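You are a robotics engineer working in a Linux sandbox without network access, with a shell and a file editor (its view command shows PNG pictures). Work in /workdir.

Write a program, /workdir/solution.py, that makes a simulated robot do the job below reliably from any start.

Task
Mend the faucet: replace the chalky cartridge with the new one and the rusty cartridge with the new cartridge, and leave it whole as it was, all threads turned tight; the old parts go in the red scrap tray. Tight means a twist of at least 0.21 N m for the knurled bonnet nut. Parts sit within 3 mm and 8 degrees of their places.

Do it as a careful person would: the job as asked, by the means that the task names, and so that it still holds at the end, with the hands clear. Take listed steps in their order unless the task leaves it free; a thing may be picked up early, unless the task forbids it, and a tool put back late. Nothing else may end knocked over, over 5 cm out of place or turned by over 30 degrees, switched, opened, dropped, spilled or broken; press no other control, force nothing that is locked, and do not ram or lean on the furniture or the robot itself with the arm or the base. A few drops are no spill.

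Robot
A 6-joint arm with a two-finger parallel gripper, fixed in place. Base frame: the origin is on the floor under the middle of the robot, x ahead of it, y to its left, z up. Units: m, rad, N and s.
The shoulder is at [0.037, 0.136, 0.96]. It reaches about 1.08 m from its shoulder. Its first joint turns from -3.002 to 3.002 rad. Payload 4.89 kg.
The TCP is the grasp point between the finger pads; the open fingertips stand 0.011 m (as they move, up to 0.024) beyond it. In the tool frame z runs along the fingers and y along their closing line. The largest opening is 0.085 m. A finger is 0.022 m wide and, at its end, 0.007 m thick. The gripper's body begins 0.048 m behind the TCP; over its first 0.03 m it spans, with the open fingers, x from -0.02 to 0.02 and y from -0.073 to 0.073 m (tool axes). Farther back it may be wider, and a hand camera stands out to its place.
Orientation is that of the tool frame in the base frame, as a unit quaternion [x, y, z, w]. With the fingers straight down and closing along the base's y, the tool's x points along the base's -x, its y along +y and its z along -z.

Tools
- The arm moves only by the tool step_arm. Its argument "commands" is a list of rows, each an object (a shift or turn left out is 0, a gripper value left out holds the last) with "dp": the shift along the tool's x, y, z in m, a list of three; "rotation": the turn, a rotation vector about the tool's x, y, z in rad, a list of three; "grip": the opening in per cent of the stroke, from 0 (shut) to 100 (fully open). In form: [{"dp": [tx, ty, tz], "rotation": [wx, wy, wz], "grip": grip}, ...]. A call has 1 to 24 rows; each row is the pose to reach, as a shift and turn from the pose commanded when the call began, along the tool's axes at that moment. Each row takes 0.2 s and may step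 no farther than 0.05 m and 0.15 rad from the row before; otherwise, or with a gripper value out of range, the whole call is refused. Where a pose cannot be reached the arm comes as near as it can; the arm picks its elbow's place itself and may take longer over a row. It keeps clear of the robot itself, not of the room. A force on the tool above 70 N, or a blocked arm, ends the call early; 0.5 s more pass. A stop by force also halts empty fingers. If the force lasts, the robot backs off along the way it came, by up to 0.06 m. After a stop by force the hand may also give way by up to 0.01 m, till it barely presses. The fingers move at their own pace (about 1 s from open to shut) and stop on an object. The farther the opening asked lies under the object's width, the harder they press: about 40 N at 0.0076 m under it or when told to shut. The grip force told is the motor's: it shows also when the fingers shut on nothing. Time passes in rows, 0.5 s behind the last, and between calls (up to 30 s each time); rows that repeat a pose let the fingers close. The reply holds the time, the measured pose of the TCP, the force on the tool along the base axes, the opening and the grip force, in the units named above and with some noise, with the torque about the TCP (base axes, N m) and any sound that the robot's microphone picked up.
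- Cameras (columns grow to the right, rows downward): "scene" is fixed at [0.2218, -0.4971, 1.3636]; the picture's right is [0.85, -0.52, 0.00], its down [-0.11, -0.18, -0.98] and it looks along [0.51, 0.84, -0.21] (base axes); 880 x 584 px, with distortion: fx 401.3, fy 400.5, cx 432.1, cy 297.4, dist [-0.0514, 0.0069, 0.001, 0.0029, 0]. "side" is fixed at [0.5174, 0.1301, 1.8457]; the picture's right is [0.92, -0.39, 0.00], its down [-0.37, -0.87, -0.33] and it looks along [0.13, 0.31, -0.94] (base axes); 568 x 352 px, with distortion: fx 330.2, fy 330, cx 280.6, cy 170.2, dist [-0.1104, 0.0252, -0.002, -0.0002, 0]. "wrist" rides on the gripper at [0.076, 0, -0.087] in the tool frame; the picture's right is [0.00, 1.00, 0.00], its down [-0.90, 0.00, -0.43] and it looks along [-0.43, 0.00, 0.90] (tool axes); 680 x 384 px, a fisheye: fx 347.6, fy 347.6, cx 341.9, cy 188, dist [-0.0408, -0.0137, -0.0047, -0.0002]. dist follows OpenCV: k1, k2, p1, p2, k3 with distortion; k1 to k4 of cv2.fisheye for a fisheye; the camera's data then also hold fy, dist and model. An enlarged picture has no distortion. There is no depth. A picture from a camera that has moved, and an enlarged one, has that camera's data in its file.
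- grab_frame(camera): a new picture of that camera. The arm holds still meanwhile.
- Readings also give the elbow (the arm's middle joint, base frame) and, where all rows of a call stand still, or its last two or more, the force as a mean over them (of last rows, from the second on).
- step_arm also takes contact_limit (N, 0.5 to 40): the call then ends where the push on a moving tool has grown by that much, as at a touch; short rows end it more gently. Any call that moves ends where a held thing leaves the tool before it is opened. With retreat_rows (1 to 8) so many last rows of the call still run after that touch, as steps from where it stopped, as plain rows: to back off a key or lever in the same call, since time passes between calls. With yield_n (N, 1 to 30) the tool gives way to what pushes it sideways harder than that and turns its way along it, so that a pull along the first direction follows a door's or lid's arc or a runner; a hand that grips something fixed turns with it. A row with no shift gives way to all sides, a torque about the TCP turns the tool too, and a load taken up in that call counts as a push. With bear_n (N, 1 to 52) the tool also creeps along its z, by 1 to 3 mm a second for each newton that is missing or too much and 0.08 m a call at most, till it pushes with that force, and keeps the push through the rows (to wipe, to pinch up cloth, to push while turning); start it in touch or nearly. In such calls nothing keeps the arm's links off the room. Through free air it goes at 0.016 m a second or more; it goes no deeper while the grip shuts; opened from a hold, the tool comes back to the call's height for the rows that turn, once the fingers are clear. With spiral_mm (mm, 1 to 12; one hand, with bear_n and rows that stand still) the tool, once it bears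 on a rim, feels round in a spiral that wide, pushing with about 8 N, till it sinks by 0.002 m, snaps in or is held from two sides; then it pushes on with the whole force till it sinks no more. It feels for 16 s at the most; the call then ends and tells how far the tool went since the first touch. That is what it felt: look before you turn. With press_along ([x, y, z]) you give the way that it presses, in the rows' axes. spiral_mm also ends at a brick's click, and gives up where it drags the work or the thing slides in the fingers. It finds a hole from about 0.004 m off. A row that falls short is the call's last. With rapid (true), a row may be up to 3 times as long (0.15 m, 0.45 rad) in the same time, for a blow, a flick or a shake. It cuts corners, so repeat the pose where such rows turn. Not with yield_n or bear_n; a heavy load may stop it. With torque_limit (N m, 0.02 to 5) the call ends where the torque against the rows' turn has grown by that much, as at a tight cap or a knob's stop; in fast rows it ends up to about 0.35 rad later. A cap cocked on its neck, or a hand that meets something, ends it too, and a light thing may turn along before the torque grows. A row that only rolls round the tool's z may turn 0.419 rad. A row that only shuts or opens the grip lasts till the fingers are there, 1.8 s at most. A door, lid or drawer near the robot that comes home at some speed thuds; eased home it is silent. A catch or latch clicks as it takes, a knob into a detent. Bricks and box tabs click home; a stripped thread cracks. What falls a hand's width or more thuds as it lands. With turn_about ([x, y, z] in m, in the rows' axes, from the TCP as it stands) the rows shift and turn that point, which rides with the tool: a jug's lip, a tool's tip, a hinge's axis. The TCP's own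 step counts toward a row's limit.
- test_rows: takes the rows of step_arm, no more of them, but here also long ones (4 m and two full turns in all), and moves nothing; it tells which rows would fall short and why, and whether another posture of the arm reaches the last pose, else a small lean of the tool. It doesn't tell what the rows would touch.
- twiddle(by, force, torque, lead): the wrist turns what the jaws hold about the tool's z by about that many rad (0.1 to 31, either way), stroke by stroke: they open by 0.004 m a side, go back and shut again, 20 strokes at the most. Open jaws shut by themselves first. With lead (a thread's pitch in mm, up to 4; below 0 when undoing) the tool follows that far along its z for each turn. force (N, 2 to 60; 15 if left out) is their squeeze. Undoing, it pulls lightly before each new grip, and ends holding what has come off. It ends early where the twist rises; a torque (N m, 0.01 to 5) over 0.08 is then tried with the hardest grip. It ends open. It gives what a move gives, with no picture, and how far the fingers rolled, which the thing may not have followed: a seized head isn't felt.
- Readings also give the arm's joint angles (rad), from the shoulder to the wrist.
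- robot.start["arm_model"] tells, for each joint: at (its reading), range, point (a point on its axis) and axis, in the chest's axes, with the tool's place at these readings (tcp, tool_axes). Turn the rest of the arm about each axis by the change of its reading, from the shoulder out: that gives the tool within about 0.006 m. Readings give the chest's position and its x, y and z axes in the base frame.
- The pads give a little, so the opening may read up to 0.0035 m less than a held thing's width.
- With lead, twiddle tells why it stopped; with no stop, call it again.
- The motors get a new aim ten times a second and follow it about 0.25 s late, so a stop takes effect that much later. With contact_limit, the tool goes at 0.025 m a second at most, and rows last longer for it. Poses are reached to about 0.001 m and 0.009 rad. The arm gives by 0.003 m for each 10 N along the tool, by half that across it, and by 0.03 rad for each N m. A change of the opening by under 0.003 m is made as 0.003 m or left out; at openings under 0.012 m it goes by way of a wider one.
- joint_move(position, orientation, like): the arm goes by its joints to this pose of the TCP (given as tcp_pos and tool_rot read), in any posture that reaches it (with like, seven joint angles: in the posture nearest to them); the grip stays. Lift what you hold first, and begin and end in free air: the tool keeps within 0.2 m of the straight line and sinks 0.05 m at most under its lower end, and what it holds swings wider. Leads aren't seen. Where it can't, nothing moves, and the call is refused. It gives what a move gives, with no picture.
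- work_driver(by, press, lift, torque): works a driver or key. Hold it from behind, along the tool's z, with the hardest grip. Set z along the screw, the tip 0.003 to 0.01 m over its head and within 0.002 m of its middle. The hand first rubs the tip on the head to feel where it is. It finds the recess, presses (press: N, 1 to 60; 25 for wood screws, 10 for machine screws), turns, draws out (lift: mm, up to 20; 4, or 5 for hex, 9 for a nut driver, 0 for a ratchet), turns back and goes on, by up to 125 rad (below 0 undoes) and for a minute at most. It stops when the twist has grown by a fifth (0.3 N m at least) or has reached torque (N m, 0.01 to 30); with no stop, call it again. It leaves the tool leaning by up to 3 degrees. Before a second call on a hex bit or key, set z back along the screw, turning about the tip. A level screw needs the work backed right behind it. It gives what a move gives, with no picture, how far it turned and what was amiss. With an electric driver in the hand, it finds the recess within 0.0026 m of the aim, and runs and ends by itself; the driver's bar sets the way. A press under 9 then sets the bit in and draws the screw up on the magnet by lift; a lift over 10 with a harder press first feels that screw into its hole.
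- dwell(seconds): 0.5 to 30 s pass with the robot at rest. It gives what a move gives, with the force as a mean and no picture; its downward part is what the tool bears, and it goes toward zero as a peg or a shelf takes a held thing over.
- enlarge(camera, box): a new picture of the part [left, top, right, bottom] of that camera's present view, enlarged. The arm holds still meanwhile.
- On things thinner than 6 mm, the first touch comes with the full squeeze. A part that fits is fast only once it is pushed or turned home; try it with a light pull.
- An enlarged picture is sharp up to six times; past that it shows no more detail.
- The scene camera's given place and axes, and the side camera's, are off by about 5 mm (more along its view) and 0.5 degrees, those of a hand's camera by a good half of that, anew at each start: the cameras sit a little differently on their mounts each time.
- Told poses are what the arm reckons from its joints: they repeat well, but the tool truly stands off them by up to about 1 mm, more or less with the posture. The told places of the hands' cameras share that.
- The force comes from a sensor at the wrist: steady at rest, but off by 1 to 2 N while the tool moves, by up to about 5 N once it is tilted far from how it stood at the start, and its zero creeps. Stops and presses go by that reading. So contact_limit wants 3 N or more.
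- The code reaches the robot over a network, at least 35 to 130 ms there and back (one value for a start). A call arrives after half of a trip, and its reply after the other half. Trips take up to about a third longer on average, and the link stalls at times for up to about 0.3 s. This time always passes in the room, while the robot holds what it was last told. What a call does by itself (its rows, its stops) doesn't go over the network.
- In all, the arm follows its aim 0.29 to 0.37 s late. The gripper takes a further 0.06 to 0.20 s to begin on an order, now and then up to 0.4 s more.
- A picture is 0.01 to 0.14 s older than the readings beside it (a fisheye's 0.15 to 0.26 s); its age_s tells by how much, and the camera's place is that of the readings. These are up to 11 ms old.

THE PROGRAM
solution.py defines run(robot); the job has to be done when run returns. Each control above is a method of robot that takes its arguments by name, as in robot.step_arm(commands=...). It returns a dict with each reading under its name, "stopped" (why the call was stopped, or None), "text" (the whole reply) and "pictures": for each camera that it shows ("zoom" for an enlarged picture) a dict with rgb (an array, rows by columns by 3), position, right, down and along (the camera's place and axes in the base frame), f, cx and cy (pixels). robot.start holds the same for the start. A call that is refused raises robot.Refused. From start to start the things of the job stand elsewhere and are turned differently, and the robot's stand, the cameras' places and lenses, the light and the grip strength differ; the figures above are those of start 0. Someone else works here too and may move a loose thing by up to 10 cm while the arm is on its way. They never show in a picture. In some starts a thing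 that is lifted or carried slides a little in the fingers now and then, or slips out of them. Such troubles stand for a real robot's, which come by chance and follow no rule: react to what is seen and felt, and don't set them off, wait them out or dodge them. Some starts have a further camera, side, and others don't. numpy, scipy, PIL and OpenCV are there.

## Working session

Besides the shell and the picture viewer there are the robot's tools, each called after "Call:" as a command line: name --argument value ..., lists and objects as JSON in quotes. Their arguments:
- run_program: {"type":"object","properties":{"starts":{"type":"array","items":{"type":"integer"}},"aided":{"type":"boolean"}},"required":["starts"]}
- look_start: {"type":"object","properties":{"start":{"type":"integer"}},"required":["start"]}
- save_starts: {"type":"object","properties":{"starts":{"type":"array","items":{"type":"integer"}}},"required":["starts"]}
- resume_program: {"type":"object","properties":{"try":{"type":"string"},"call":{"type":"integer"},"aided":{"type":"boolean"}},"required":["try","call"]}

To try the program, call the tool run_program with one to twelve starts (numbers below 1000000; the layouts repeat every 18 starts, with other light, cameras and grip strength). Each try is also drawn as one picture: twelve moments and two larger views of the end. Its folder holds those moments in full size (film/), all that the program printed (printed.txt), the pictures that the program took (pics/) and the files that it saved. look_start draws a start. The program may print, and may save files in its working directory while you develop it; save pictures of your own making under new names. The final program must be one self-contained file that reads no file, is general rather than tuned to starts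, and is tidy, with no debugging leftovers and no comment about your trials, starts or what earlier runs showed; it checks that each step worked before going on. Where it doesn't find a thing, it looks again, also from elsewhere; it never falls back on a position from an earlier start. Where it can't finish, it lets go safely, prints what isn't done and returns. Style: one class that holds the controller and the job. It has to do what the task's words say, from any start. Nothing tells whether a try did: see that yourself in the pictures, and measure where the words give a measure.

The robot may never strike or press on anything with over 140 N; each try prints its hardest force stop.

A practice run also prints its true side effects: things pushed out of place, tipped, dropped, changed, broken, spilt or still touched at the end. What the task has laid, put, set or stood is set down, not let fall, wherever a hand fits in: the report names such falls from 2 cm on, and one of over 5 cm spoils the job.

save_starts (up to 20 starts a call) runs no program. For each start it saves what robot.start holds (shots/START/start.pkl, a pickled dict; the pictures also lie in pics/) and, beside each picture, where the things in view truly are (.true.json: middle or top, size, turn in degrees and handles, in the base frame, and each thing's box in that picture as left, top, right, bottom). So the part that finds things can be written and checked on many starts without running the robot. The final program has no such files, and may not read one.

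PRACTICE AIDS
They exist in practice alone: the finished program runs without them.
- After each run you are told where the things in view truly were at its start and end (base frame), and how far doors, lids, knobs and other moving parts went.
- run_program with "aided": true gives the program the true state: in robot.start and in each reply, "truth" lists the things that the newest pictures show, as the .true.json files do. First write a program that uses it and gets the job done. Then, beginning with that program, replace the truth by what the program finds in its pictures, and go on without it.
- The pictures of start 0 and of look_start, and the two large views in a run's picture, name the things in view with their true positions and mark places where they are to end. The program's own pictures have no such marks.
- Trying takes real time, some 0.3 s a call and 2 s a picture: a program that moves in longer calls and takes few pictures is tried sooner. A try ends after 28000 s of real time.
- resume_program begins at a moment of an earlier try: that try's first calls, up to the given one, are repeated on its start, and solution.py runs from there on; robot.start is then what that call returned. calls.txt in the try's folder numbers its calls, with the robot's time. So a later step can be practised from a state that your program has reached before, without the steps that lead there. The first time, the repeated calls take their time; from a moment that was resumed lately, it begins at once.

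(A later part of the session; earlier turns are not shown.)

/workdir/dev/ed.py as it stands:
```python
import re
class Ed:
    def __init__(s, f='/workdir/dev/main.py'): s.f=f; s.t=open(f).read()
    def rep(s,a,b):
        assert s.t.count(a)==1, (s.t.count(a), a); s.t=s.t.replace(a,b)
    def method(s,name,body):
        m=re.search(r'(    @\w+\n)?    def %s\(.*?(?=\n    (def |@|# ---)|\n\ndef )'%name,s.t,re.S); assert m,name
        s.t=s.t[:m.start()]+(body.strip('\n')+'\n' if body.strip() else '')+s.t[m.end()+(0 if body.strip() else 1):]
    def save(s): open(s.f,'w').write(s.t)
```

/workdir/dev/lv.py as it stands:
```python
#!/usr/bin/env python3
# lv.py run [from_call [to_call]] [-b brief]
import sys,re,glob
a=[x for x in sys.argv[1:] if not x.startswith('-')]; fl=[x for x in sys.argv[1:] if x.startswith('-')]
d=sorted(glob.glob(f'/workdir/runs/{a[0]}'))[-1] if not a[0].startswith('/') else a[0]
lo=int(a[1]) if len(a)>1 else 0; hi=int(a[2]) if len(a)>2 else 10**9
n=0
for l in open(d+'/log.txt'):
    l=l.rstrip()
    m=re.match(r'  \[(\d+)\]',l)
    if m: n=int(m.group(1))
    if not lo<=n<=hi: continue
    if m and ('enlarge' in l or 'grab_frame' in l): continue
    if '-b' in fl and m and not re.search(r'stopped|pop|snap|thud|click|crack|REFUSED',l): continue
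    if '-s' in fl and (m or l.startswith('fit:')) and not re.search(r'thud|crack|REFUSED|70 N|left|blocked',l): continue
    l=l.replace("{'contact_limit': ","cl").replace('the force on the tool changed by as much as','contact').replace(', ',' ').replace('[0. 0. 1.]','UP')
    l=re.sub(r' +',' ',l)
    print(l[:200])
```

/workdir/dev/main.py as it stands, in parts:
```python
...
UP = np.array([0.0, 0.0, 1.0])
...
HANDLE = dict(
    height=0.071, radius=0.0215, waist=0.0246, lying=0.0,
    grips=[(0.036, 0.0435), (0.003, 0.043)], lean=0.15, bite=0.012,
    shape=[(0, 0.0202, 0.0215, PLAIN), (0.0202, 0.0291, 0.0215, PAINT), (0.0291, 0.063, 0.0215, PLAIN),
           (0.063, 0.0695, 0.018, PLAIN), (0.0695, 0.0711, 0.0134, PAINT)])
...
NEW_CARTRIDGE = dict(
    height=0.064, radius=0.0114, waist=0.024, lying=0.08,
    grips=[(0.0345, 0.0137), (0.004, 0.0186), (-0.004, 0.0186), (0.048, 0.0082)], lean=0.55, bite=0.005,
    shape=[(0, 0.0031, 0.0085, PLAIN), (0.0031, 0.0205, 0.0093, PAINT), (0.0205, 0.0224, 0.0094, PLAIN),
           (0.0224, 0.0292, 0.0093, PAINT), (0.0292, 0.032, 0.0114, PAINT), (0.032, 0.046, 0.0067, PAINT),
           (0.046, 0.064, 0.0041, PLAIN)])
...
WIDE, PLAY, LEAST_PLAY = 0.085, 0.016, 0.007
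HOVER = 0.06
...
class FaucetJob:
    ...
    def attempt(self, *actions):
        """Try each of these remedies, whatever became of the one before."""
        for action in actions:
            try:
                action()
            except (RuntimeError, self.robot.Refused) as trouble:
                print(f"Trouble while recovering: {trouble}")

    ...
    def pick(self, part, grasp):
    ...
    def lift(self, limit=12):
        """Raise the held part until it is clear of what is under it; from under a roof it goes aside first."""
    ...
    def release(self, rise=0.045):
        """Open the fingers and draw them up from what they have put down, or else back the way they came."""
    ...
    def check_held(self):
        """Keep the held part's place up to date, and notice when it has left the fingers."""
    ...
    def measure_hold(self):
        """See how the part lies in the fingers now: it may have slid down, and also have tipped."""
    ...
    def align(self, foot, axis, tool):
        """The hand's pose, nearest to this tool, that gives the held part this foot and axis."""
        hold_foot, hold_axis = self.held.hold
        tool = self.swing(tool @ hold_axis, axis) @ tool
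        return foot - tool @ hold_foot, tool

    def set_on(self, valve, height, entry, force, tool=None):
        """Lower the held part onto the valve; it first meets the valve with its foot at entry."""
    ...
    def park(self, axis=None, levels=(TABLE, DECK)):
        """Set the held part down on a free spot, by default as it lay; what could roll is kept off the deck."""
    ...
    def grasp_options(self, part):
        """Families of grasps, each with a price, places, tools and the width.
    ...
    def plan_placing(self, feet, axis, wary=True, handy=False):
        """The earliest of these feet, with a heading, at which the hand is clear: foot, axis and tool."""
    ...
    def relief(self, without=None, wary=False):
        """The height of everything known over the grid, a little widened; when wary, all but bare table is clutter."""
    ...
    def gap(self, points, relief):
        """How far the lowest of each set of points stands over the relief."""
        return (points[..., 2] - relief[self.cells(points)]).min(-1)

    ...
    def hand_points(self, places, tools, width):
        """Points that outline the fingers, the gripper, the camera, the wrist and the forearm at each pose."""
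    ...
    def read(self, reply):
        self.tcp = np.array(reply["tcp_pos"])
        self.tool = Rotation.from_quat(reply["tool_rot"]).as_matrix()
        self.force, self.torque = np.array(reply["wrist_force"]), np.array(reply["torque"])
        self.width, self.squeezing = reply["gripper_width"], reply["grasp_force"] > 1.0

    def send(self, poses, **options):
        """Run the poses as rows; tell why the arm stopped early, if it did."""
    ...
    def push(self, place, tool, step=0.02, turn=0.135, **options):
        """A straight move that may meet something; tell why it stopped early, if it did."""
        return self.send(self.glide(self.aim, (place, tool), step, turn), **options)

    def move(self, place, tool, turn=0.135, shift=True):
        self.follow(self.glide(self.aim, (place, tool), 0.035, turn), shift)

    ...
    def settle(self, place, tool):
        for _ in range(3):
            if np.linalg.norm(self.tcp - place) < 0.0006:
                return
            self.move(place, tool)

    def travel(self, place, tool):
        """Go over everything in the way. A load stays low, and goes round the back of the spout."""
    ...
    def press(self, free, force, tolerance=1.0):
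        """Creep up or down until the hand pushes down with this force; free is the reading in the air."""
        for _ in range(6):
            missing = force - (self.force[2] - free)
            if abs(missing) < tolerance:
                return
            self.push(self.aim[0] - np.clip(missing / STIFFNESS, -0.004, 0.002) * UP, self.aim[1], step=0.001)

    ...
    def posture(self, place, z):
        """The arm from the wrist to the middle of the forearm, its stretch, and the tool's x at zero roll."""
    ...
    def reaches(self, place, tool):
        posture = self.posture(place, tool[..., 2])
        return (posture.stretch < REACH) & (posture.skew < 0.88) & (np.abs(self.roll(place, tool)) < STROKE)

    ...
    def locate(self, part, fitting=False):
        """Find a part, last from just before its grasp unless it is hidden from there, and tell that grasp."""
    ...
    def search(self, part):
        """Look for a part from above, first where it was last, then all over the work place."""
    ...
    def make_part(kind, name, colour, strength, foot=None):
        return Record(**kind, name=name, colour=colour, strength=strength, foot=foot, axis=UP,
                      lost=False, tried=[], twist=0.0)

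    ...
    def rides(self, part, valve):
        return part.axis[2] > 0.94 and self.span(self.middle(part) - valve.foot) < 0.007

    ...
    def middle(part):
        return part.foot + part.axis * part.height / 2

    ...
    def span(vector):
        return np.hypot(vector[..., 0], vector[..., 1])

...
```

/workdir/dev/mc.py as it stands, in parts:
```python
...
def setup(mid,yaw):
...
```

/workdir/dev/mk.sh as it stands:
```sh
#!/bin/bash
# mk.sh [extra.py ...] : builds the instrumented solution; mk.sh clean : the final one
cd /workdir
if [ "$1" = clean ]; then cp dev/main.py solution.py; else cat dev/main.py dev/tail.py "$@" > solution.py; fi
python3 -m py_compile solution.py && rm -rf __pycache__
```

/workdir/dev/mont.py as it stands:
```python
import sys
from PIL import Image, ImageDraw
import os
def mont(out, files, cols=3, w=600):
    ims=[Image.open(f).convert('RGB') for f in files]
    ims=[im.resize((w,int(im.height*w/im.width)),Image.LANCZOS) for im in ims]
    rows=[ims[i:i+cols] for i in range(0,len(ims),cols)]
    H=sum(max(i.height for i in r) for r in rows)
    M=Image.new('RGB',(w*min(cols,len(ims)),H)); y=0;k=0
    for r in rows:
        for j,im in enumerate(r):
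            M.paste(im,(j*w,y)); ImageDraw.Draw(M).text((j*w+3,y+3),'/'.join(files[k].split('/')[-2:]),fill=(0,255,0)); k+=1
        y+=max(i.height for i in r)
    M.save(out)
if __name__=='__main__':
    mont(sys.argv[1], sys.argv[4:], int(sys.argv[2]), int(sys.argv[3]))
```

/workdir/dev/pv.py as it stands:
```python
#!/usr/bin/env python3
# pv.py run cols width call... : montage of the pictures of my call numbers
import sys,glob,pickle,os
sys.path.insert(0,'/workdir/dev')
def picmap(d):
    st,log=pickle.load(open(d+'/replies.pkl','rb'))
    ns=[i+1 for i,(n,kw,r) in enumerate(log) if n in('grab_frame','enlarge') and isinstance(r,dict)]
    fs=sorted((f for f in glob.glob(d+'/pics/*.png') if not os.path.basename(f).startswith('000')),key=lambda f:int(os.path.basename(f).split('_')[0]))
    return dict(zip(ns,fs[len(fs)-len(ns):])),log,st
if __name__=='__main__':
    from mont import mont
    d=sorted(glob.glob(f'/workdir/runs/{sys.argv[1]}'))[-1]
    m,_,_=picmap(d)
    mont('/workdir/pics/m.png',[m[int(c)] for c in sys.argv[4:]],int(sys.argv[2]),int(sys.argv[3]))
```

View /workdir/pics/m.png

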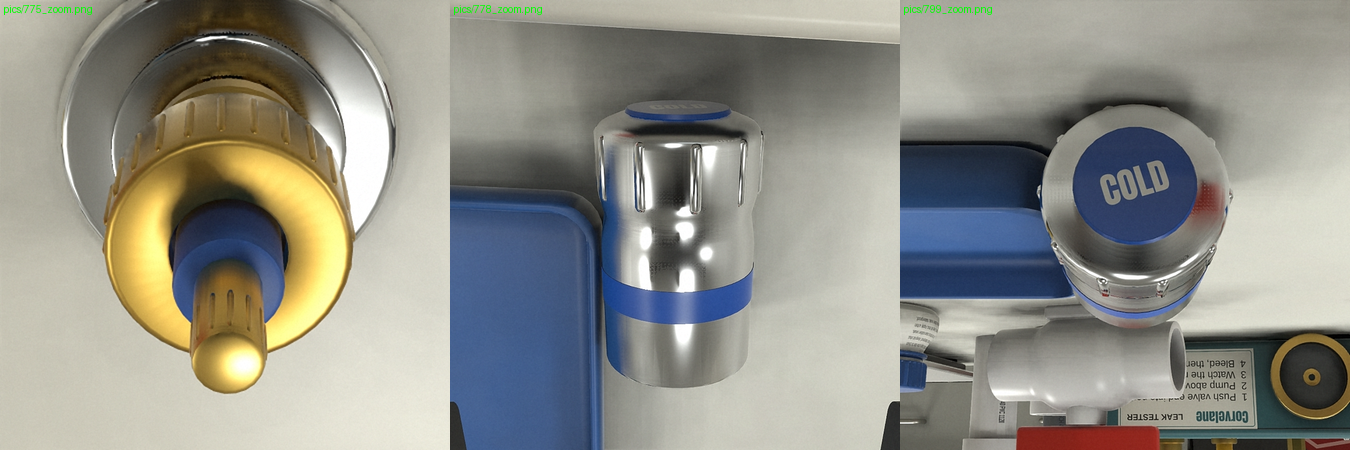

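```bash
cd /workdir/dev; python3 - <<'E'
import glob,re,collections,numpy as np
np.set_printoptions(precision=1,suppress=True,linewidth=200)
D=collections.defaultdict(list)
for f in glob.glob('../runs/02[1-8]_start*/log.txt'):
    L=open(f).read().split('\n'); w={}
    for i,l in enumerate(L):
        m=re.match(r'plan_grasp: (\w+ \w+) .* w([\d.]+) useful',l)
        if m: w[m[1]]=float(m[2])
        m=re.match(r'pick (\w+ \w+) ',l)
        if m and m[1] in w:
            for k in L[i+1:i+14]:
                if k.startswith('PRINT'): break
                g=re.search(r' g0 .* w([\d.]+)',k)
                if g:
                    nm=m[1].split()[-1] if 'cartridge' not in m[1] else m[1]
                    ww=w[m[1]]; key=(nm, round(ww,4) if ww in(.0435,.043,.033,.0137,.0186,.0082) else 'end')
                    D[key].append((float(g[1])-ww)*1e3); break
for k,v in sorted(D.items(),key=str):
    v=np.sort(v); print(k,len(v),'low',v[:4],'med %.1f'%np.median(v),'high',v[-7:])
E
cat mc.py | head -30
```

```text
('chalky cartridge', 'end') 1 low [0.1] med 0.1 high [0.1]
('chalky cartridge', 0.0082) 2 low [0.2 0.2] med 0.2 high [0.2 0.2]
('chalky cartridge', 0.0137) 52 low [-13.7 -13.7 -13.7  -0.2] med 0.3 high [0.4 0.4 0.4 0.4 0.4 0.4 0.4]
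('chalky cartridge', 0.0186) 2 low [0.2 0.3] med 0.3 high [0.2 0.3]
('handle', 'end') 3 low [-7.1 -2.1 -0.4] med -2.1 high [-7.1 -2.1 -0.4]
('handle', 0.043) 11 low [-0.6 -0.5 -0.2 -0.2] med -0.2 high [-0.2 -0.2 -0.2 -0.2 -0.1 -0.1  2.6]
('handle', 0.0435) 231 low [-1.1 -0.7 -0.7 -0.7] med -0.2 high [0.2 0.2 0.2 0.2 0.2 0.2 0.2]
('new cartridge', 'end') 32 low [-43.2 -41.2 -40.8  -0.1] med 0.4 high [0.8 0.8 0.8 0.8 0.8 0.9 0.9]
('new cartridge', 0.0082) 4 low [0.1 0.1 0.2 0.2] med 0.1 high [0.1 0.1 0.2 0.2]
('new cartridge', 0.0137) 235 low [-0.2 -0.2 -0.2 -0.2] med 0.2 high [0.4 0.4 0.4 0.4 0.4 0.4 0.4]
('new cartridge', 0.0186) 42 low [-0.2 -0.2 -0.1  0.1] med 0.2 high [0.6 3.  3.  3.7 3.8 3.8 3.9]
('nut', 0.033) 84 low [-0.3 -0.3 -0.2 -0.2] med -0.1 high [0.3 0.3 0.3 0.3 0.3 0.3 0.3]
('rusty cartridge', 'end') 1 low [0.] med 0.0 high [0.]
('rusty cartridge', 0.0137) 38 low [-13.7 -13.7 -13.7  -0.1] med 0.3 high [0.4 0.4 0.4 0.4 0.4 0.4 0.4]
import sys,time,numpy as np
from off import *
from main import *
def setup(mid,yaw):
    j=Run('022_start0').job; j.seat=0.8245
    al=np.array([np.cos(yaw),np.sin(yaw),0]); mid=np.array([*mid,j.seat])
    for s,side in ((-1,'hot'),(1,'cold')):
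        f=mid+s*0.102*al
        v=j.make_part(VALVE,side,'brass',.3,f); h=j.make_part(HANDLE,side+' handle','red',.1,f)
        j.valves.append(v); j.parts+=[v]+([h] if s>0 else [])
    steps=np.arange(-0.6,0.6,CELL)
    j.grid=np.stack(np.meshgrid(steps,steps,0.0,indexing='ij'),-1)[:,:,0]+j.frame()[0]
    j.smooth=np.ones(j.grid.shape[:2],bool)
    return j
def against(j,kind,normal,wall,pos,th):
    p=j.make_part(kind,'c','brass',.1); t=np.cross(UP,normal)
    ax=j.resting_axis(p,np.cos(th)*t+np.sin(th)*normal)
    j.lay(p,pos,ax,TABLE)
    lo=min(min(l*(ax@normal),h*(ax@normal))-r*np.sqrt(1-(ax@normal)**2) for l,h,r,_ in p.shape)+(p.foot-j.frame()[0])@normal
    p.foot=p.foot+(wall-lo)*normal
    return p
if __name__=='__main__':
    j=setup((0.36,0.61),-0.35); m,al,bk=j.frame()
    kind=dict(c=OLD_CARTRIDGE,h=HANDLE,n=NUT)[sys.argv[1]]
    for nm,n,w,pos in [(f"back+{c}",bk,.065+c/1e3,m-0.05*al) for c in (0,5,10)]:
        out=[]; t=time.time()
        for d in (-90,-70,-55,-45,-38,-32,-26,-20,-14,-7,0,7,14,20,26,32,38,45,60,90):
            p=against(j,kind,n,w,pos,np.radians(d))
            try: g=j.plan_grasp(p); out.append(f'{d}:{g.width*1e3:.0f}/{(g.opening-g.width)*1e3:.0f}/{g.cost:.1f}')
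            except RuntimeError: out.append(f'{d}:XX')
```

```bash
cd /workdir/dev; python3 lv.py 028_start411 80 100 | grep -v "q0\.[0-5]" | cut -c1-170 | tail -14;  python3 lv.py 028_start407 233 260 | grep -v "q0\.[0-5]" | cut -c1-170 | tail -8; python3 - <<'E'
from pv import picmap
import mont
m,_,_=picmap('/workdir/runs/028_start411'); a=[m[k] for k in m if 80<k<99]
m,_,_=picmap('/workdir/runs/028_start407'); b=[m[k] for k in m if 233<k<260]
mont.mont('/workdir/pics/m.png',[[x for x in a if 'wrist' in x][-1]]+a[-2:]+[[x for x in b if 'wrist' in x][-1]]+b[-2:],3,450)
E
```

```text
fit: [98] hot handle q1.00 m183 [0.5182 0.876 0.7831] [ 0.7192 0.6948 -0.0031] err[16.7 16.7 1. ]
fit: [98] hot handle q0.97 m184 [0.5208 0.8791 0.779 ] [ 0.7192 0.6948 -0.0031] err[19.4 19.8 -3.1]
fit: [98] hot handle q0.98 m170 [0.5184 0.8755 0.7844] [ 0.7175 0.6966 -0.0041] err[16.9 16.2 2.3]
fit: [98] hot handle q1.00 m183 [0.5182 0.8758 0.7833] [ 0.7175 0.6966 -0.0041] err[16.6 16.5 1.2]
fit: [98] hot handle q0.97 m185 [0.5209 0.879 0.7791] [ 0.7175 0.6966 -0.0041] err[19.3 19.8 -3.1]
fit: [98] hot handle q0.98 m170 [0.5184 0.8755 0.7844] [ 0.7175 0.6966 -0.0041] err[16.9 16.2 2.3]
fit: [98] hot handle q1.00 m183 [0.5182 0.8758 0.7833] [ 0.7175 0.6966 -0.0041] err[16.6 16.5 1.2]
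fit: [98] hot handle q0.97 m185 [0.5209 0.879 0.7791] [ 0.7175 0.6966 -0.0041] err[19.3 19.8 -3.1]
fit: [98] hot handle q0.98 m170 [0.5184 0.8755 0.7844] [ 0.7187 0.6953 -0.004 ] err[16.9 16.2 2.3]
fit: [98] hot handle q1.00 m183 [0.5181 0.8759 0.7832] [ 0.7187 0.6953 -0.004 ] err[16.7 16.6 1. ]
fit: [98] hot handle q0.96 m184 [0.5208 0.879 0.7792] [ 0.7187 0.6953 -0.004 ] err[19.3 19.7 -3. ]
PRINT Trouble while trying to take off the hot handle: no way to grasp the hot handle
 [99] t148 4r p[0.4735 0.7487 0.9373] q6 -2.464 F[-0.7 0.1 -3.2] Tz-0.08 w0.0853
 [100] t149 2r g100 p[0.4736 0.7487 0.9372] q6 -2.464 F[-0.4 -0.2 -3.0] Tz-0.06 w0.0853
fit: [259] new cartridge q0.97 m91 [0.2352 0.8016 0.7709] [ 0.7809 -0.6194 0.0814] err[0.2 0.8 1.5]
fit: [259] new cartridge q0.98 m89 [0.2358 0.8015 0.7718] [ 0.7809 -0.6194 0.0814] err[0.8 0.7 2.4]
fit: [259] new cartridge q0.94 m109 [0.2359 0.8005 0.7736] [ 0.7809 -0.6194 0.0814] err[ 0.9 -0.4 4.2]
fit: [259] new cartridge q0.97 m91 [0.2352 0.8016 0.7709] [ 0.7809 -0.6194 0.0813] err[0.2 0.8 1.5]
fit: [259] new cartridge q0.98 m89 [0.2358 0.8015 0.7718] [ 0.7809 -0.6194 0.0813] err[0.8 0.7 2.4]
fit: [259] new cartridge q0.94 m109 [0.2359 0.8005 0.7736] [ 0.7809 -0.6194 0.0813] err[ 0.9 -0.4 4.2]
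PRINT Trouble while trying to fit the new hot cartridge: no way to grasp the new cartridge
 [260] t485 4r p[0.2776 0.7675 0.9139] q6 -1.395 F[-0.4 -0.1 0.0] Tz0.0 w0.0851
```

View /workdir/pics/m.png

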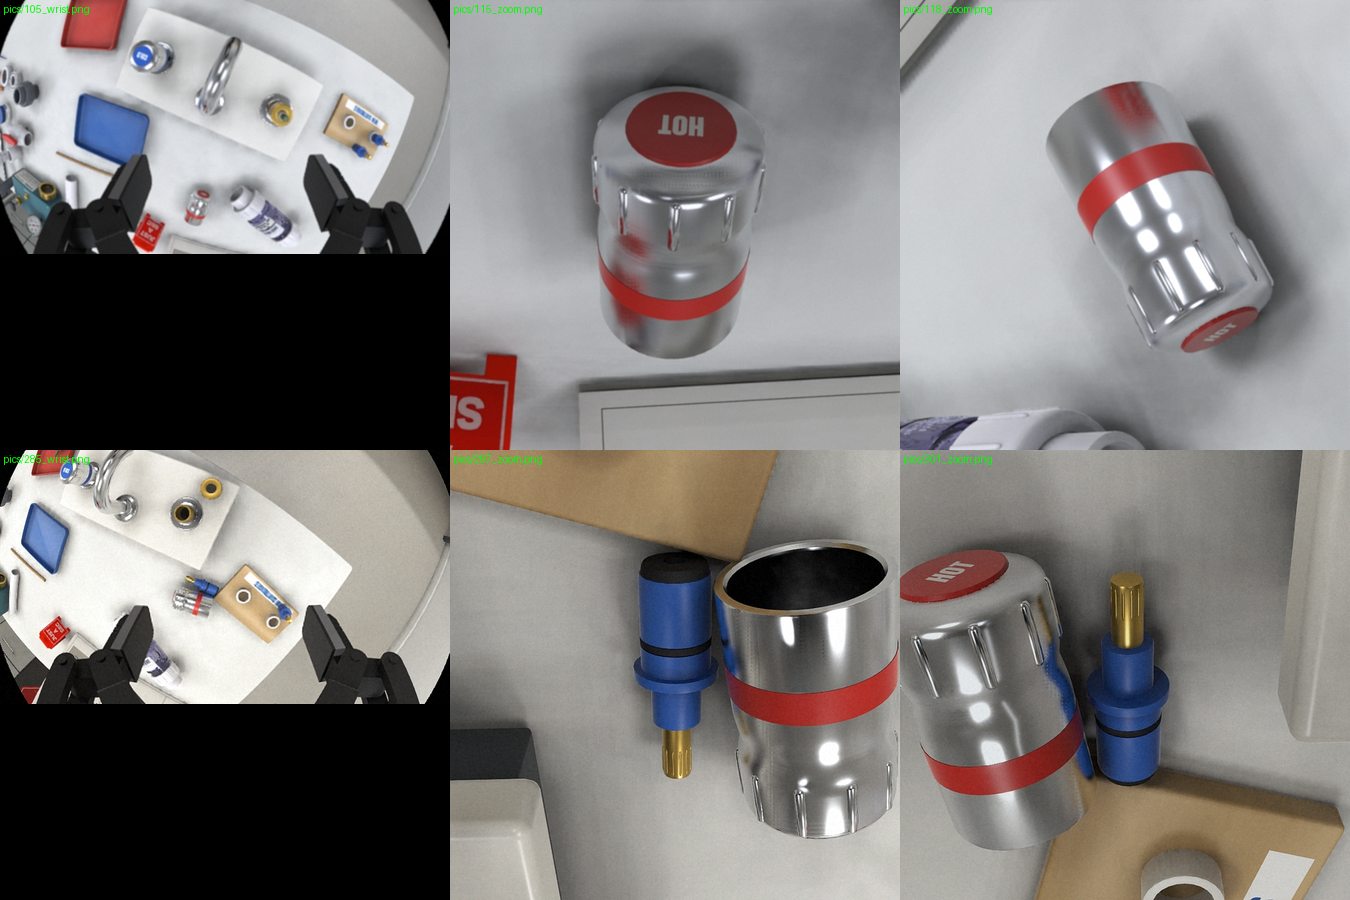

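```bash
cd /workdir/dev; python3 lv.py 028_start411 84 98 | cut -c1-170 | awk '!/^fit/ || !seen[substr($0,1,28)]++' | head -70
```

```text
 [84] t125 12r p[0.3822 0.7107 1.0765] q6 -0.152 F[0.1 -0.5 0.8] Tz-0.01 w0.0079
 [85] t128 2r g100 p[0.3822 0.7107 1.0765] q6 -0.152 F[0.2 -0.3 1.0] Tz0.0 w0.0853
fit: [87] hot handle q0.99 m246 [0.5545 0.9114 0.7836] [-0.7145 -0.6993 -0.0226] err[2.1 2.5 0.8]
fit: [87] hot handle q0.31 m4 [0.4813 0.8334 0.7871] [ 0.4079 0.8941 -0.185 ] err[-31.2 -18.9 -1.5]
fit: [87] hot handle q0.36 m16 [0.5132 0.8783 0.8036] [ 0.1701 -0.2389 -0.956 ] err[ -7.8 -14.2 -12.3]
fit: [87] hot handle q0.09 m-76 [0.4599 0.8273 0.7303] [0.6518 0.4698 0.5953] err[-44. -40. -30.5]
fit: [88] hot handle q0.96 m182 [0.5214 0.8796 0.778 ] [0.7127 0.7014 0.0055] err[19.7 20.5 -3.8]
fit: [88] hot handle q0.99 m248 [0.5548 0.9115 0.7831] [-0.7152 -0.6986 -0.0225] err[2.4 2.7 0.3]
fit: [88] hot handle q0.97 m180 [0.5213 0.8794 0.7783] [0.7125 0.7017 0.003 ] err[19.6 20.3 -3.6]
fit: [88] hot handle q0.27 m-8 [0.547 0.9162 0.8231] [-0.1858 -0.45 -0.8735] err[13.4 16.3 10.1]
fit: [88] hot handle q0.17 m-46 [0.5227 0.877 0.7388] [0.2707 0.2254 0.9359] err[ 5.3 1. -10. ]
fit: [89] hot handle q0.46 m33 [0.6578 0.9018 0.7837] [ 0.5734 -0.7481 -0.3341] err[151.1 -8.7 -10.2]
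fit: [89] hot handle q0.27 m12 [0.701 0.9246 0.7698] [ 0.4411 -0.8777 0.1872] err[189.6 9.4 -5.6]
fit: [89] hot handle q0.50 m77 [0.6892 0.8643 0.768 ] [-0.5164 0.8547 0.0529] err[143.8 10.6 -12.1]
fit: [89] hot handle q0.29 m-2 [0.5897 0.8491 0.8114] [ 0.7497 0.6046 -0.2692] err[ 89.3 -13.4 19.9]
fit: [89] hot handle q0.09 m-70 [0.6037 0.8615 0.752 ] [ 0.3195 -0.1145 0.9407] err[ 88. -26.6 3.4]
fit: [89] hot handle q0.67 m161 [0.6302 0.9348 0.7836] [ 0.6461 -0.7624 -0.0369] err[126.1 23.7 0.3]
fit: [90] hot handle q0.18 m-29 [0.5047 0.5373 0.7621] [ 0.1014 -0.0308 0.9944] err[ 58.3 -61.8 -62.6]
fit: [90] hot handle q0.39 m36 [0.5574 0.482 0.7454] [ 0.5854 0.8106 -0.0147] err[ 128.2 -87.2 -115.1]
fit: [90] hot handle q0.59 m141 [0.5732 0.4708 0.7182] [ 0.5862 0.8102 -0.0035] err[ 144. -98.4 -141.9]
fit: [90] hot handle q0.31 m3 [0.5502 0.4872 0.7602] [ 0.5857 0.8104 -0.0152] err[ 121. -82. -100.4]
fit: [90] hot handle q0.46 m66 [0.5016 0.5237 0.77 ] [ 0.7025 -0.52 0.4859] err[ 76.5 -92.7 -72.7]
fit: [90] hot handle q0.34 m15 [0.575 0.5287 0.7613] [-0.5997 -0.7971 0.0704] err[103.7 -97.6 -96.2]
fit: [90] hot handle q0.44 m40 [0.532 0.5074 0.8181] [-0.5736 0.4911 -0.6556] err[ 61.6 -73.1 -65.2]
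fit: [91] hot handle q0.43 m46 [0.6264 0.4312 0.7649] [ 0.6265 0.779 -0.0244] err[ 198.6 -139.2 -96. ]
fit: [91] hot handle q0.45 m56 [0.633 0.4267 0.7561] [ 0.6227 0.7824 -0.0091] err[ 205.1 -143.5 -104.3]
fit: [91] hot handle q0.40 m33 [0.6028 0.455 0.794 ] [ 0.6679 -0.4321 0.606 ] err[ 176.5 -158.3 -44.5]
fit: [91] hot handle q0.14 m-58 [0.7039 0.4025 0.7895] [-0.8508 0.5129 -0.1142] err[ 223.7 -177.3 -74.6]
fit: [91] hot handle q0.42 m47 [0.6625 0.4662 0.7562] [-0.618 -0.7861 0.0116] err[ 190.5 -159.7 -103.4]
fit: [91] hot handle q0.53 m109 [0.6255 0.4088 0.8204] [-0.5894 0.4277 -0.6854] err[ 154.6 -174. -63.9]
fit: [91] hot handle q0.22 m-27 [0.5584 0.4878 0.7964] [ 0.3944 -0.0953 0.914 ] err[ 122.4 -113.6 -31.2]
fit: [92] hot handle q0.50 m54 [0.9793 0.515 0.7847] [0.6075 0.7558 0.2443] err[550.9 -56.2 -66.6]
fit: [92] hot handle q0.47 m47 [0.9806 0.5148 0.7839] [0.6059 0.7542 0.2531] err[552.2 -56.4 -67.1]
fit: [92] hot handle q0.18 m-45 [1.1156 0.5331 0.7745] [-0.8303 -0.5511 0.0834] err[636.1 -84.5 -82.5]
fit: [92] hot handle q0.16 m-53 [1.1232 0.5175 0.7803] [-0.9529 -0.3029 0.0133] err[639.3 -91.3 -79.2]
fit: [92] hot handle q0.35 m21 [1.0114 0.5519 0.7956] [-0.6047 -0.757 -0.2476] err[539.9 -72.9 -73.2]
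fit: [92] hot handle q0.54 m65 [0.9911 0.5421 0.8245] [-0.2304 -0.4177 -0.8789] err[532.9 -70.7 -66.8]
fit: [92] hot handle q0.11 m-70 [0.9207 0.523 0.7816] [-0.2172 0.3676 0.9043] err[463. -61.9 -46.3]
 [93] t132 2r g100 p[0.3822 0.7107 1.0765] q6 -0.152 F[0.1 -0.7 0.8] Tz0.0 w0.0853
 [94] t136 15r p[0.4972 0.8344 0.8708] q6 0.168 F[-0.9 -1.2 -2.7] Tz-0.01 w0.0853
 [96] t137 2r g100 p[0.4973 0.8344 0.871] q6 0.168 F[-1.0 -1.1 -2.4] Tz-0.02 w0.0853
 [97] t142 23r p[0.4781 0.767 0.8915] q6 -2.454 F[-0.5 0.0 -2.6] Tz-0.06 w0.0853
fit: [98] hot handle q0.95 m688 [0.5533 0.9095 0.785 ] [-0.7142 -0.7 -0.0042] err[0.9 0.6 2.8]
fit: [98] hot handle q0.96 m521 [0.518 0.8752 0.7848] [ 0.7192 0.6948 -0.0031] err[16.6 15.8 2.7]
fit: [98] hot handle q0.12 m-146 [0.5511 0.8982 0.8078] [-0.4811 -0.1315 -0.8668] err[ 7. 9.5 -5. ]
fit: [98] hot handle q0.07 m-242 [0.5268 0.8904 0.7638] [0.4859 0.197 0.8515] err[17.1 13.4 12.1]
fit: [98] hot handle q0.98 m235 [0.5538 0.9101 0.7844] [-0.7142 -0.7 -0.0042] err[1.5 1.2 2.2]
fit: [98] hot handle q0.93 m228 [0.5547 0.9116 0.7823] [-0.7142 -0.7 -0.0042] err[2.3 2.7 0.1]
fit: [98] hot handle q1.00 m183 [0.5182 0.876 0.7831] [ 0.7192 0.6948 -0.0031] err[16.7 16.7 1. ]
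fit: [98] hot handle q0.97 m184 [0.5208 0.8791 0.779 ] [ 0.7192 0.6948 -0.0031] err[19.4 19.8 -3.1]
fit: [98] hot handle q0.09 m-55 [0.5516 0.8995 0.8067] [-0.4811 -0.1315 -0.8668] err[ 7.6 10.8 -6.1]
fit: [98] hot handle q0.13 m-45 [0.5523 0.8999 0.8054] [-0.4811 -0.1315 -0.8668] err[ 8.2 11.2 -7.4]
fit: [98] hot handle q0.06 m-79 [0.5273 0.8911 0.763 ] [0.4859 0.197 0.8515] err[17.6 14.1 11.3]
fit: [98] hot handle q0.08 m-75 [0.5263 0.8916 0.7607] [0.4859 0.197 0.8515] err[16.5 14.6 8.9]
PRINT Trouble while trying to take off the hot handle: no way to grasp the hot handle
```

```bash
cd /workdir/dev; cat > t6.py <<'E'
from mc import *
j=setup((0.384,0.676),np.radians(-49))
p=j.make_part(HANDLE,'h','red',.1); p.foot=np.array([0.5533,0.9095,0.7825]); p.axis=np.array([-0.7142,-0.7,0])
zones=j.zones(j.relief(p))
for price,places,tools,width in list(j.grasp_options(p))[:3]:
    z=tools[...,2]; lean=np.arccos(np.minimum(-z[:,2],1))
    ok=j.reaches(places-HOVER*z,tools)&j.reaches(places+0.015*UP,tools)
    pts=j.hand_points(places,tools,width+PLAY); n=7*24
    gh=j.gap(pts[:,:-n],zones[1]); ga=j.gap(pts[:,-n:],zones[1])
    print('width',width,'reach',ok.sum(),'hand ok',(ok&(gh>0)).sum(),'arm ok',(ok&(ga>0)).sum())
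    for k in np.flatnonzero(ok&(gh>0))[:12]: print('  lean %.2f'%lean[k],z[k],'gh %.3f ga %.3f'%(gh[k],ga[k]),'stretch %.3f'%j.posture(places[k],z[k]).stretch, j.posture(places[k],z[k]).joints[2])
E
python3 t6.py
```

```text
width 0.0435 reach 40 hand ok 8 arm ok 6
  lean 0.39 [ 0.3311  0.1868 -0.9249] gh 0.003 ga -0.019 stretch 0.804 [0.508  0.6673 0.9813]
  lean 0.50 [ 0.4176  0.2355 -0.8776] gh 0.002 ga -0.044 stretch 0.787 [0.4899 0.6588 0.9603]
  lean 0.39 [ 0.2715  0.2661 -0.9249] gh 0.007 ga -0.013 stretch 0.793 [0.5194 0.6463 0.9781]
  lean 0.50 [ 0.3424  0.3356 -0.8776] gh 0.007 ga -0.042 stretch 0.773 [0.5046 0.6326 0.9564]
  lean 0.65 [ 0.4322  0.4236 -0.7961] gh 0.003 ga -0.075 stretch 0.751 [0.4871 0.6172 0.9233]
  lean 0.39 [ 0.1934  0.3273 -0.9249] gh 0.003 ga -0.025 stretch 0.788 [0.5347 0.6292 0.9776]
  lean 0.50 [ 0.2439  0.4128 -0.8776] gh 0.002 ga -0.050 stretch 0.767 [0.5239 0.6109 0.9558]
  lean 0.39 [ 0.1021  0.3662 -0.9249] gh 0.000 ga -0.020 stretch 0.790 [0.5529 0.6172 0.9798]
width 0.043 reach 25 hand ok 4 arm ok 3
  lean 0.50 [ 0.3424  0.3356 -0.8776] gh 0.007 ga -0.035 stretch 0.804 [0.527  0.6551 0.9564]
  lean 0.65 [ 0.4322  0.4236 -0.7961] gh 0.006 ga -0.075 stretch 0.783 [0.5095 0.6396 0.9233]
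  lean 0.80 [ 0.5123  0.5021 -0.6967] gh 0.006 ga -0.112 stretch 0.768 [0.4956 0.6284 0.8871]
  lean 0.50 [ 0.2439  0.4128 -0.8776] gh 0.002 ga -0.040 stretch 0.799 [0.5464 0.6335 0.9558]
width 0.0711 reach 0 hand ok 0 arm ok 0
```

```bash
cd /workdir/dev; python3 - <<'E'
from ed import Ed
e=Ed()
e.rep('''        if abs(self.width - grasp.width) > 0.004:
            raise RuntimeError(f"missed the {part.name}")
''','''        if abs(self.width - grasp.width) > 0.004:
            raise RuntimeError(f"missed the {part.name}")
        if self.width > grasp.width + 0.0015 and abs(self.width - 2 * part.radius) > 0.0012:
            raise RuntimeError(f"something else is between the fingers with the {part.name}")
''')
e.rep("radii = 0.062 *","radii = 0.058 *")
e.rep("np.sqrt(0.065 ** 2 - radii ** 2)","np.sqrt(0.06 ** 2 - radii ** 2)")
e.rep('''        leans, headings = np.meshgrid([1e-4, 0.13, 0.26, 0.39, 0.5, 0.65, 0.8, 1.0], np.arange(24) * np.pi / 12)
''','''        leans, headings = np.meshgrid(LEANS, np.arange(24) * np.pi / 12)
''')
e.rep('''HOVER = 0.06
''','''HOVER = 0.06
LEANS = [1e-4, 0.13, 0.26, 0.33, 0.4, 0.5, 0.65, 0.8, 1.0]
''')
e.rep("self.attempt(self.survey)","self.attempt(self.survey, self.make_room, self.drop_off, self.let_go)")
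e.rep('''    def let_go(self''','''    def make_room(self):
        """Move away a loose handle or nut that lies close to another loose part."""
        loose = [part for part in self.parts if not any(self.rides(part, valve) for valve in self.valves)]
        for part in loose:
            near = [other for other in loose if self.span(self.middle(other) - self.middle(part)) < 0.06]
            if len(near) > 1 and part.radius > NEW_CARTRIDGE["radius"] and not part.lost:
                self.pick(part, self.locate(part))
                self.lift()
                self.park()

    def let_go(self''')
e.save()
E
python3 t6.py | head -12; python3 lv.py 028_start400 205 240 | grep -v "q0\.[0-3]" | cut -c1-190 | head -70
```

```text
width 0.0435 reach 43 hand ok 11 arm ok 8
  lean 0.40 [ 0.3392  0.1913 -0.9211] gh 0.003 ga -0.016 stretch 0.802 [0.5063 0.6664 0.9795]
  lean 0.50 [ 0.4176  0.2355 -0.8776] gh 0.002 ga -0.039 stretch 0.787 [0.4899 0.6588 0.9603]
  lean 0.33 [ 0.2314  0.2268 -0.946 ] gh 0.008 ga 0.011 stretch 0.805 [0.5282 0.6546 0.9889]
  lean 0.40 [ 0.2781  0.2726 -0.9211] gh 0.007 ga -0.012 stretch 0.791 [0.518  0.645  0.9762]
  lean 0.50 [ 0.3424  0.3356 -0.8776] gh 0.007 ga -0.038 stretch 0.773 [0.5046 0.6326 0.9564]
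  lean 0.65 [ 0.4322  0.4236 -0.7961] gh 0.003 ga -0.071 stretch 0.751 [0.4871 0.6172 0.9233]
  lean 0.33 [ 0.1648  0.279  -0.946 ] gh 0.004 ga -0.003 stretch 0.801 [0.5412 0.6401 0.9885]
  lean 0.40 [ 0.1981  0.3353 -0.9211] gh 0.003 ga -0.022 stretch 0.786 [0.5337 0.6275 0.9757]
  lean 0.50 [ 0.2439  0.4128 -0.8776] gh 0.002 ga -0.045 stretch 0.767 [0.5239 0.6109 0.9558]
  lean 0.33 [ 0.087   0.3121 -0.946 ] gh 0.002 ga 0.007 stretch 0.803 [0.5568 0.63   0.9904]
  lean 0.40 [ 0.1046  0.3751 -0.9211] gh 0.000 ga -0.017 stretch 0.788 [0.5523 0.6151 0.978 ]
 [205] t397 4r p[0.4413 0.3884 0.8407] q6 -0.15 F[0.4 0.5 0.2] Tz0.0 w0.0292
scrap_cartridge == hot valve call 205
 [206] t400 13r p[0.4325 0.3814 1.075] q6 -0.227 F[-0.9 1.1 0.5] Tz0.09 w0.0292
 [207] t402 2r g100 p[0.4325 0.3814 1.0749] q6 -0.227 F[-0.6 1.5 0.6] Tz0.1 w0.0853
fit_cartridge == hot valve call 208
 [209] t404 2r g100 p[0.4325 0.3814 1.0749] q6 -0.227 F[-0.4 1.3 0.6] Tz0.08 w0.0853
 [210] t409 19r p[0.2089 0.6834 0.9326] q6 0.962 F[0.7 1.2 0.8] Tz-0.02 w0.0853
 [212] t410 2r g100 p[0.2089 0.6833 0.9326] q6 0.962 F[0.9 0.9 0.7] Tz-0.01 w0.0853
 [213] t415 21r p[0.2322 0.6786 0.9335] q6 -1.358 F[0.6 0.6 0.4] Tz0.04 w0.0853
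fit: [214] hot valve q0.66 m139 [0.2225 0.6869 0.8246] UP err[-112.5 -213.1 48.1]
fit: [214] hot valve q0.66 m139 [0.2225 0.6869 0.8246] UP err[-112.5 -213.1 48.1]
centre hot valve moves [ 0.1166 -0.2482]
locate new cartridge [0.0393 0.8411 0.7729] UP
plan_grasp: new cartridge [0.0393 0.8411 0.8313] z[-0. -0.0001 -1. ] y[-0.9997 0.024 0. ] w0.0137 useful True cost 0.30
 [215] t418 2r g100 p[0.2322 0.6786 0.9336] q6 -1.358 F[0.6 0.1 0.5] Tz0.03 w0.0853
 [216] t421 13r p[0.0394 0.8407 0.8906] q6 -0.112 F[0.0 0.8 1.0] Tz0.01 w0.0853
fit: [217] new cartridge q0.93 m109 [0.0394 0.8411 0.7729] UP err[0.4 0.1 0.9]
fit: [217] new cartridge q0.93 m108 [0.0394 0.8407 0.7739] UP err[ 0.4 -0.3 1.9]
fit: [217] new cartridge q0.93 m114 [0.0394 0.8407 0.7743] [ 0.0015 -0.0049 1. ] err[ 0.4 -0.5 2.3]
plan_grasp: new cartridge [0.0394 0.8411 0.8313] z[-0. -0.0001 -1. ] y[-0.9997 0.024 0. ] w0.0137 useful True cost 0.30
fetch new cartridge [0.0394 0.8411 0.7729] UP
pick new cartridge [0.0394 0.8411 0.7729] UP
 [218] t424 2r g35 p[0.0395 0.8407 0.8907] q6 -0.112 F[0.0 0.7 1.0] Tz0.0 w0.0296
 [219] t426 5r p[0.0394 0.8407 0.8606] q6 -0.112 F[0.1 0.6 0.4] Tz0.04 w0.0296
 [220] t428 6r cl6} p[0.0396 0.8409 0.8314] q6 -0.112 F[0.4 0.5 1.3] Tz0.03 w0.0296
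 [221] t430 2r g0 p[0.0396 0.8409 0.8316] q6 -0.112 F[0.6 0.9 1.4] Tz0.03 w0.0141
 [222] t431 3r cl40} p[0.0395 0.8408 0.8386] q6 -0.112 F[0.0 0.9 0.2] Tz0.03 w0.0141
plan_placing: [0.2225 0.6869 0.8246] UP z[-0. -0.0014 -1. ] x[-0.024 -0.9997 0.0014]
TRUTH new cartridge [0.223 0.687 0.899] yaw -18.0 tilt 0
TRUTH new cartridge [0.03 0.764 0.772] yaw -55.0 tilt 85
 [223] t436 19r p[0.2224 0.6867 0.9269] q6 -0.4 F[-0.3 0.9 0.6] Tz0.02 w0.0141
fit: [224] new cartridge q0.82 m60 [0.2225 0.6869 0.8675] [-0.0014 0. 1. ] err[-0.5 -0.1 0.5]
fit: [224] new cartridge q0.82 m60 [0.2225 0.6869 0.8675] [-0.0014 0. 1. ] err[-0.5 -0.1 0.5]
fit: [224] new cartridge q0.82 m60 [0.2225 0.6869 0.8675] [-0.0014 0. 1. ] err[-0.5 -0.1 0.5]
fit: [224] new cartridge q0.84 m62 [0.2225 0.6866 0.8676] [-0.0012 0.0092 1. ] err[-0.5 -0.1 0.6]
fit: [224] new cartridge q0.84 m62 [0.2225 0.6866 0.8676] [-0.0012 0.0092 1. ] err[-0.5 -0.1 0.6]
fit: [224] new cartridge q0.57 m27 [0.2233 0.7006 0.8645] [-0.0062 -0.2139 0.9768] err[ 0.1 6.8 -3.2]
fit: [224] new cartridge q0.57 m49 [0.2222 0.6796 0.8583] [0.01 0.4971 0.8676] err[ -0.5 8.5 -12.9]
fit: [224] new cartridge q0.46 m25 [0.2223 0.6829 0.8593] [-0.0025 -0.0494 0.9988] err[-0.8 -5.7 -7.8]
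measure_hold: new cartridge hold [-0.2591 -0. 59.4163] [ 0.0014 0. -1. ]
 [225] t438 3r p[0.2224 0.6864 0.9277] q6 -0.4 F[0.1 1.0 0.0] Tz0.02 w0.0141
 [226] t439 3r p[0.2225 0.6866 0.9168] q6 -0.4 F[0.2 0.7 0.5] Tz0.04 w0.0141
 [227] t443 24r cl4} p[0.2225 0.687 0.8964] q6 -0.4 F[0.4 1.0 1.5] Tz0.03 w0.0084 stopped in row 17: contact was asked; the commanded pose now lies on the r
 [228] t449 3r {'bear_n': 10 'spiral_mm': 4 'press_along': [-0.0013982418958479817 0.0014302474328058755 0.9999979996539401]} p[0.221 0.6881 0.8968] q6 -0.4 F[0.2 0.9 1.1] Tz0.03 w0.0084 sto
 [229] t451 3r p[0.221 0.6881 0.8968] q6 -0.4 F[-0.2 -0.4 5.0] Tz0.02 w0.0084
 [230] t452 2r p[0.2211 0.688 0.8968] q6 -0.4 F[-0.5 -1.1 9.1] Tz0.03 w0.0084
 [231] t453 1r p[0.2212 0.688 0.8967] q6 -0.4 F[-0.5 -0.8 9.0] Tz0.03 w0.0084
 [232] t454 1r p[0.2213 0.688 0.8967] q6 -0.401 F[-0.8 -1.3 11.0] Tz0.04 w0.0084
 [233] t455 4r p[0.2214 0.6881 0.8967] q6 -0.4 F[-0.2 0.1 4.9] Tz0.03 w0.0084
 [234] t456 2r p[0.2214 0.6882 0.8967] q6 -0.4 F[0.3 0.7 3.3] Tz0.03 w0.0084
 [235] t457 1r p[0.2214 0.6881 0.8968] q6 -0.4 F[-0.4 0.8 0.9] Tz0.02 w0.0084
 [236] t460 11r p[0.222 0.6868 0.9272] q6 -0.4 F[-0.2 0.7 0.1] Tz0.03 w0.0084
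PRINT Trouble while trying to fit the new hot cartridge: the new cartridge does not go on
 [237] t462 3r cl12} p[0.2221 0.6869 0.9358] q6 -0.4 F[0.7 0.9 0.2] Tz0.04 w0.0084
TRUTH new cartridge [0.154 0.751 1.035] yaw -21.0 tilt 9
TRUTH new cartridge [0.03 0.764 0.772] yaw -55.0 tilt 85
 [238] t466 13r p[0.1551 0.7582 1.0743] q6 -0.169 F[-0.3 1.2 0.3] Tz0.04 w0.0084
TRUTH new cartridge [0.357 0.533 1.035] yaw -44.0 tilt 9
 [240] t472 24r p[0.3601 0.5397 1.0745] q6 -0.192 F[-0.7 1.1 0.8] Tz0.09 w0.0084
```

```bash
cd /workdir/dev; python3 - <<'E'
from ed import Ed
e=Ed()
e.method('set_on','''    def set_on(self, valve, height, entry, force, tool=None):
        """Put the held part on the valve, which its foot first meets at entry; try twice, as it may slide."""
        part = self.held
        foot, above = valve.foot + height * UP, valve.foot + (entry + 0.015) * UP
        if tool is None:
            tool = self.plan_placing(foot[None], UP, wary=False)[2]
        self.travel(*self.align(above, UP, tool))
        for _ in range(2):
            self.measure_hold()
            self.move(*self.align(above, UP, tool))
            place, tool = self.align(foot, UP, tool)
            self.settle(place + (entry - height + 0.004) * UP, tool)
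            if self.feel_home(place, tool, force):
                part.foot, part.axis = foot, UP
                return self.release()
            self.push(np.append(place[:2], self.tcp[2] + entry - height + 0.01), tool, step=0.003)
            self.check_held()
        raise RuntimeError(f"the {part.name} does not go on")

    def feel_home(self, place, tool, force):
        """Lower the hand to a place, feeling round if its load catches on a rim; tell whether it got there."""
        free = self.force[2]
        self.push(place - 0.003 * UP, tool, step=0.0015, contact_limit=4)
        self.check_held()
        if self.tcp[2] > place[2] + 0.009:
            self.send([self.aim] * 3, bear_n=10, spiral_mm=4, press_along=(-UP @ self.aim[1]).tolist())
            self.aim, self.rests = (self.tcp, self.tool), 0
        self.press(free, force)
        self.press(free, 1.0)
        self.check_held()
        return self.tcp[2] < place[2] + 0.007
''')
e.rep("for slide in (0.0, 0.005, 0.01)]","for slide in (0.0, 0.005, 0.01, 0.016)]")
e.save()
E
./mk.sh; awk 'length>120' main.py
```

```text
(no output)
```

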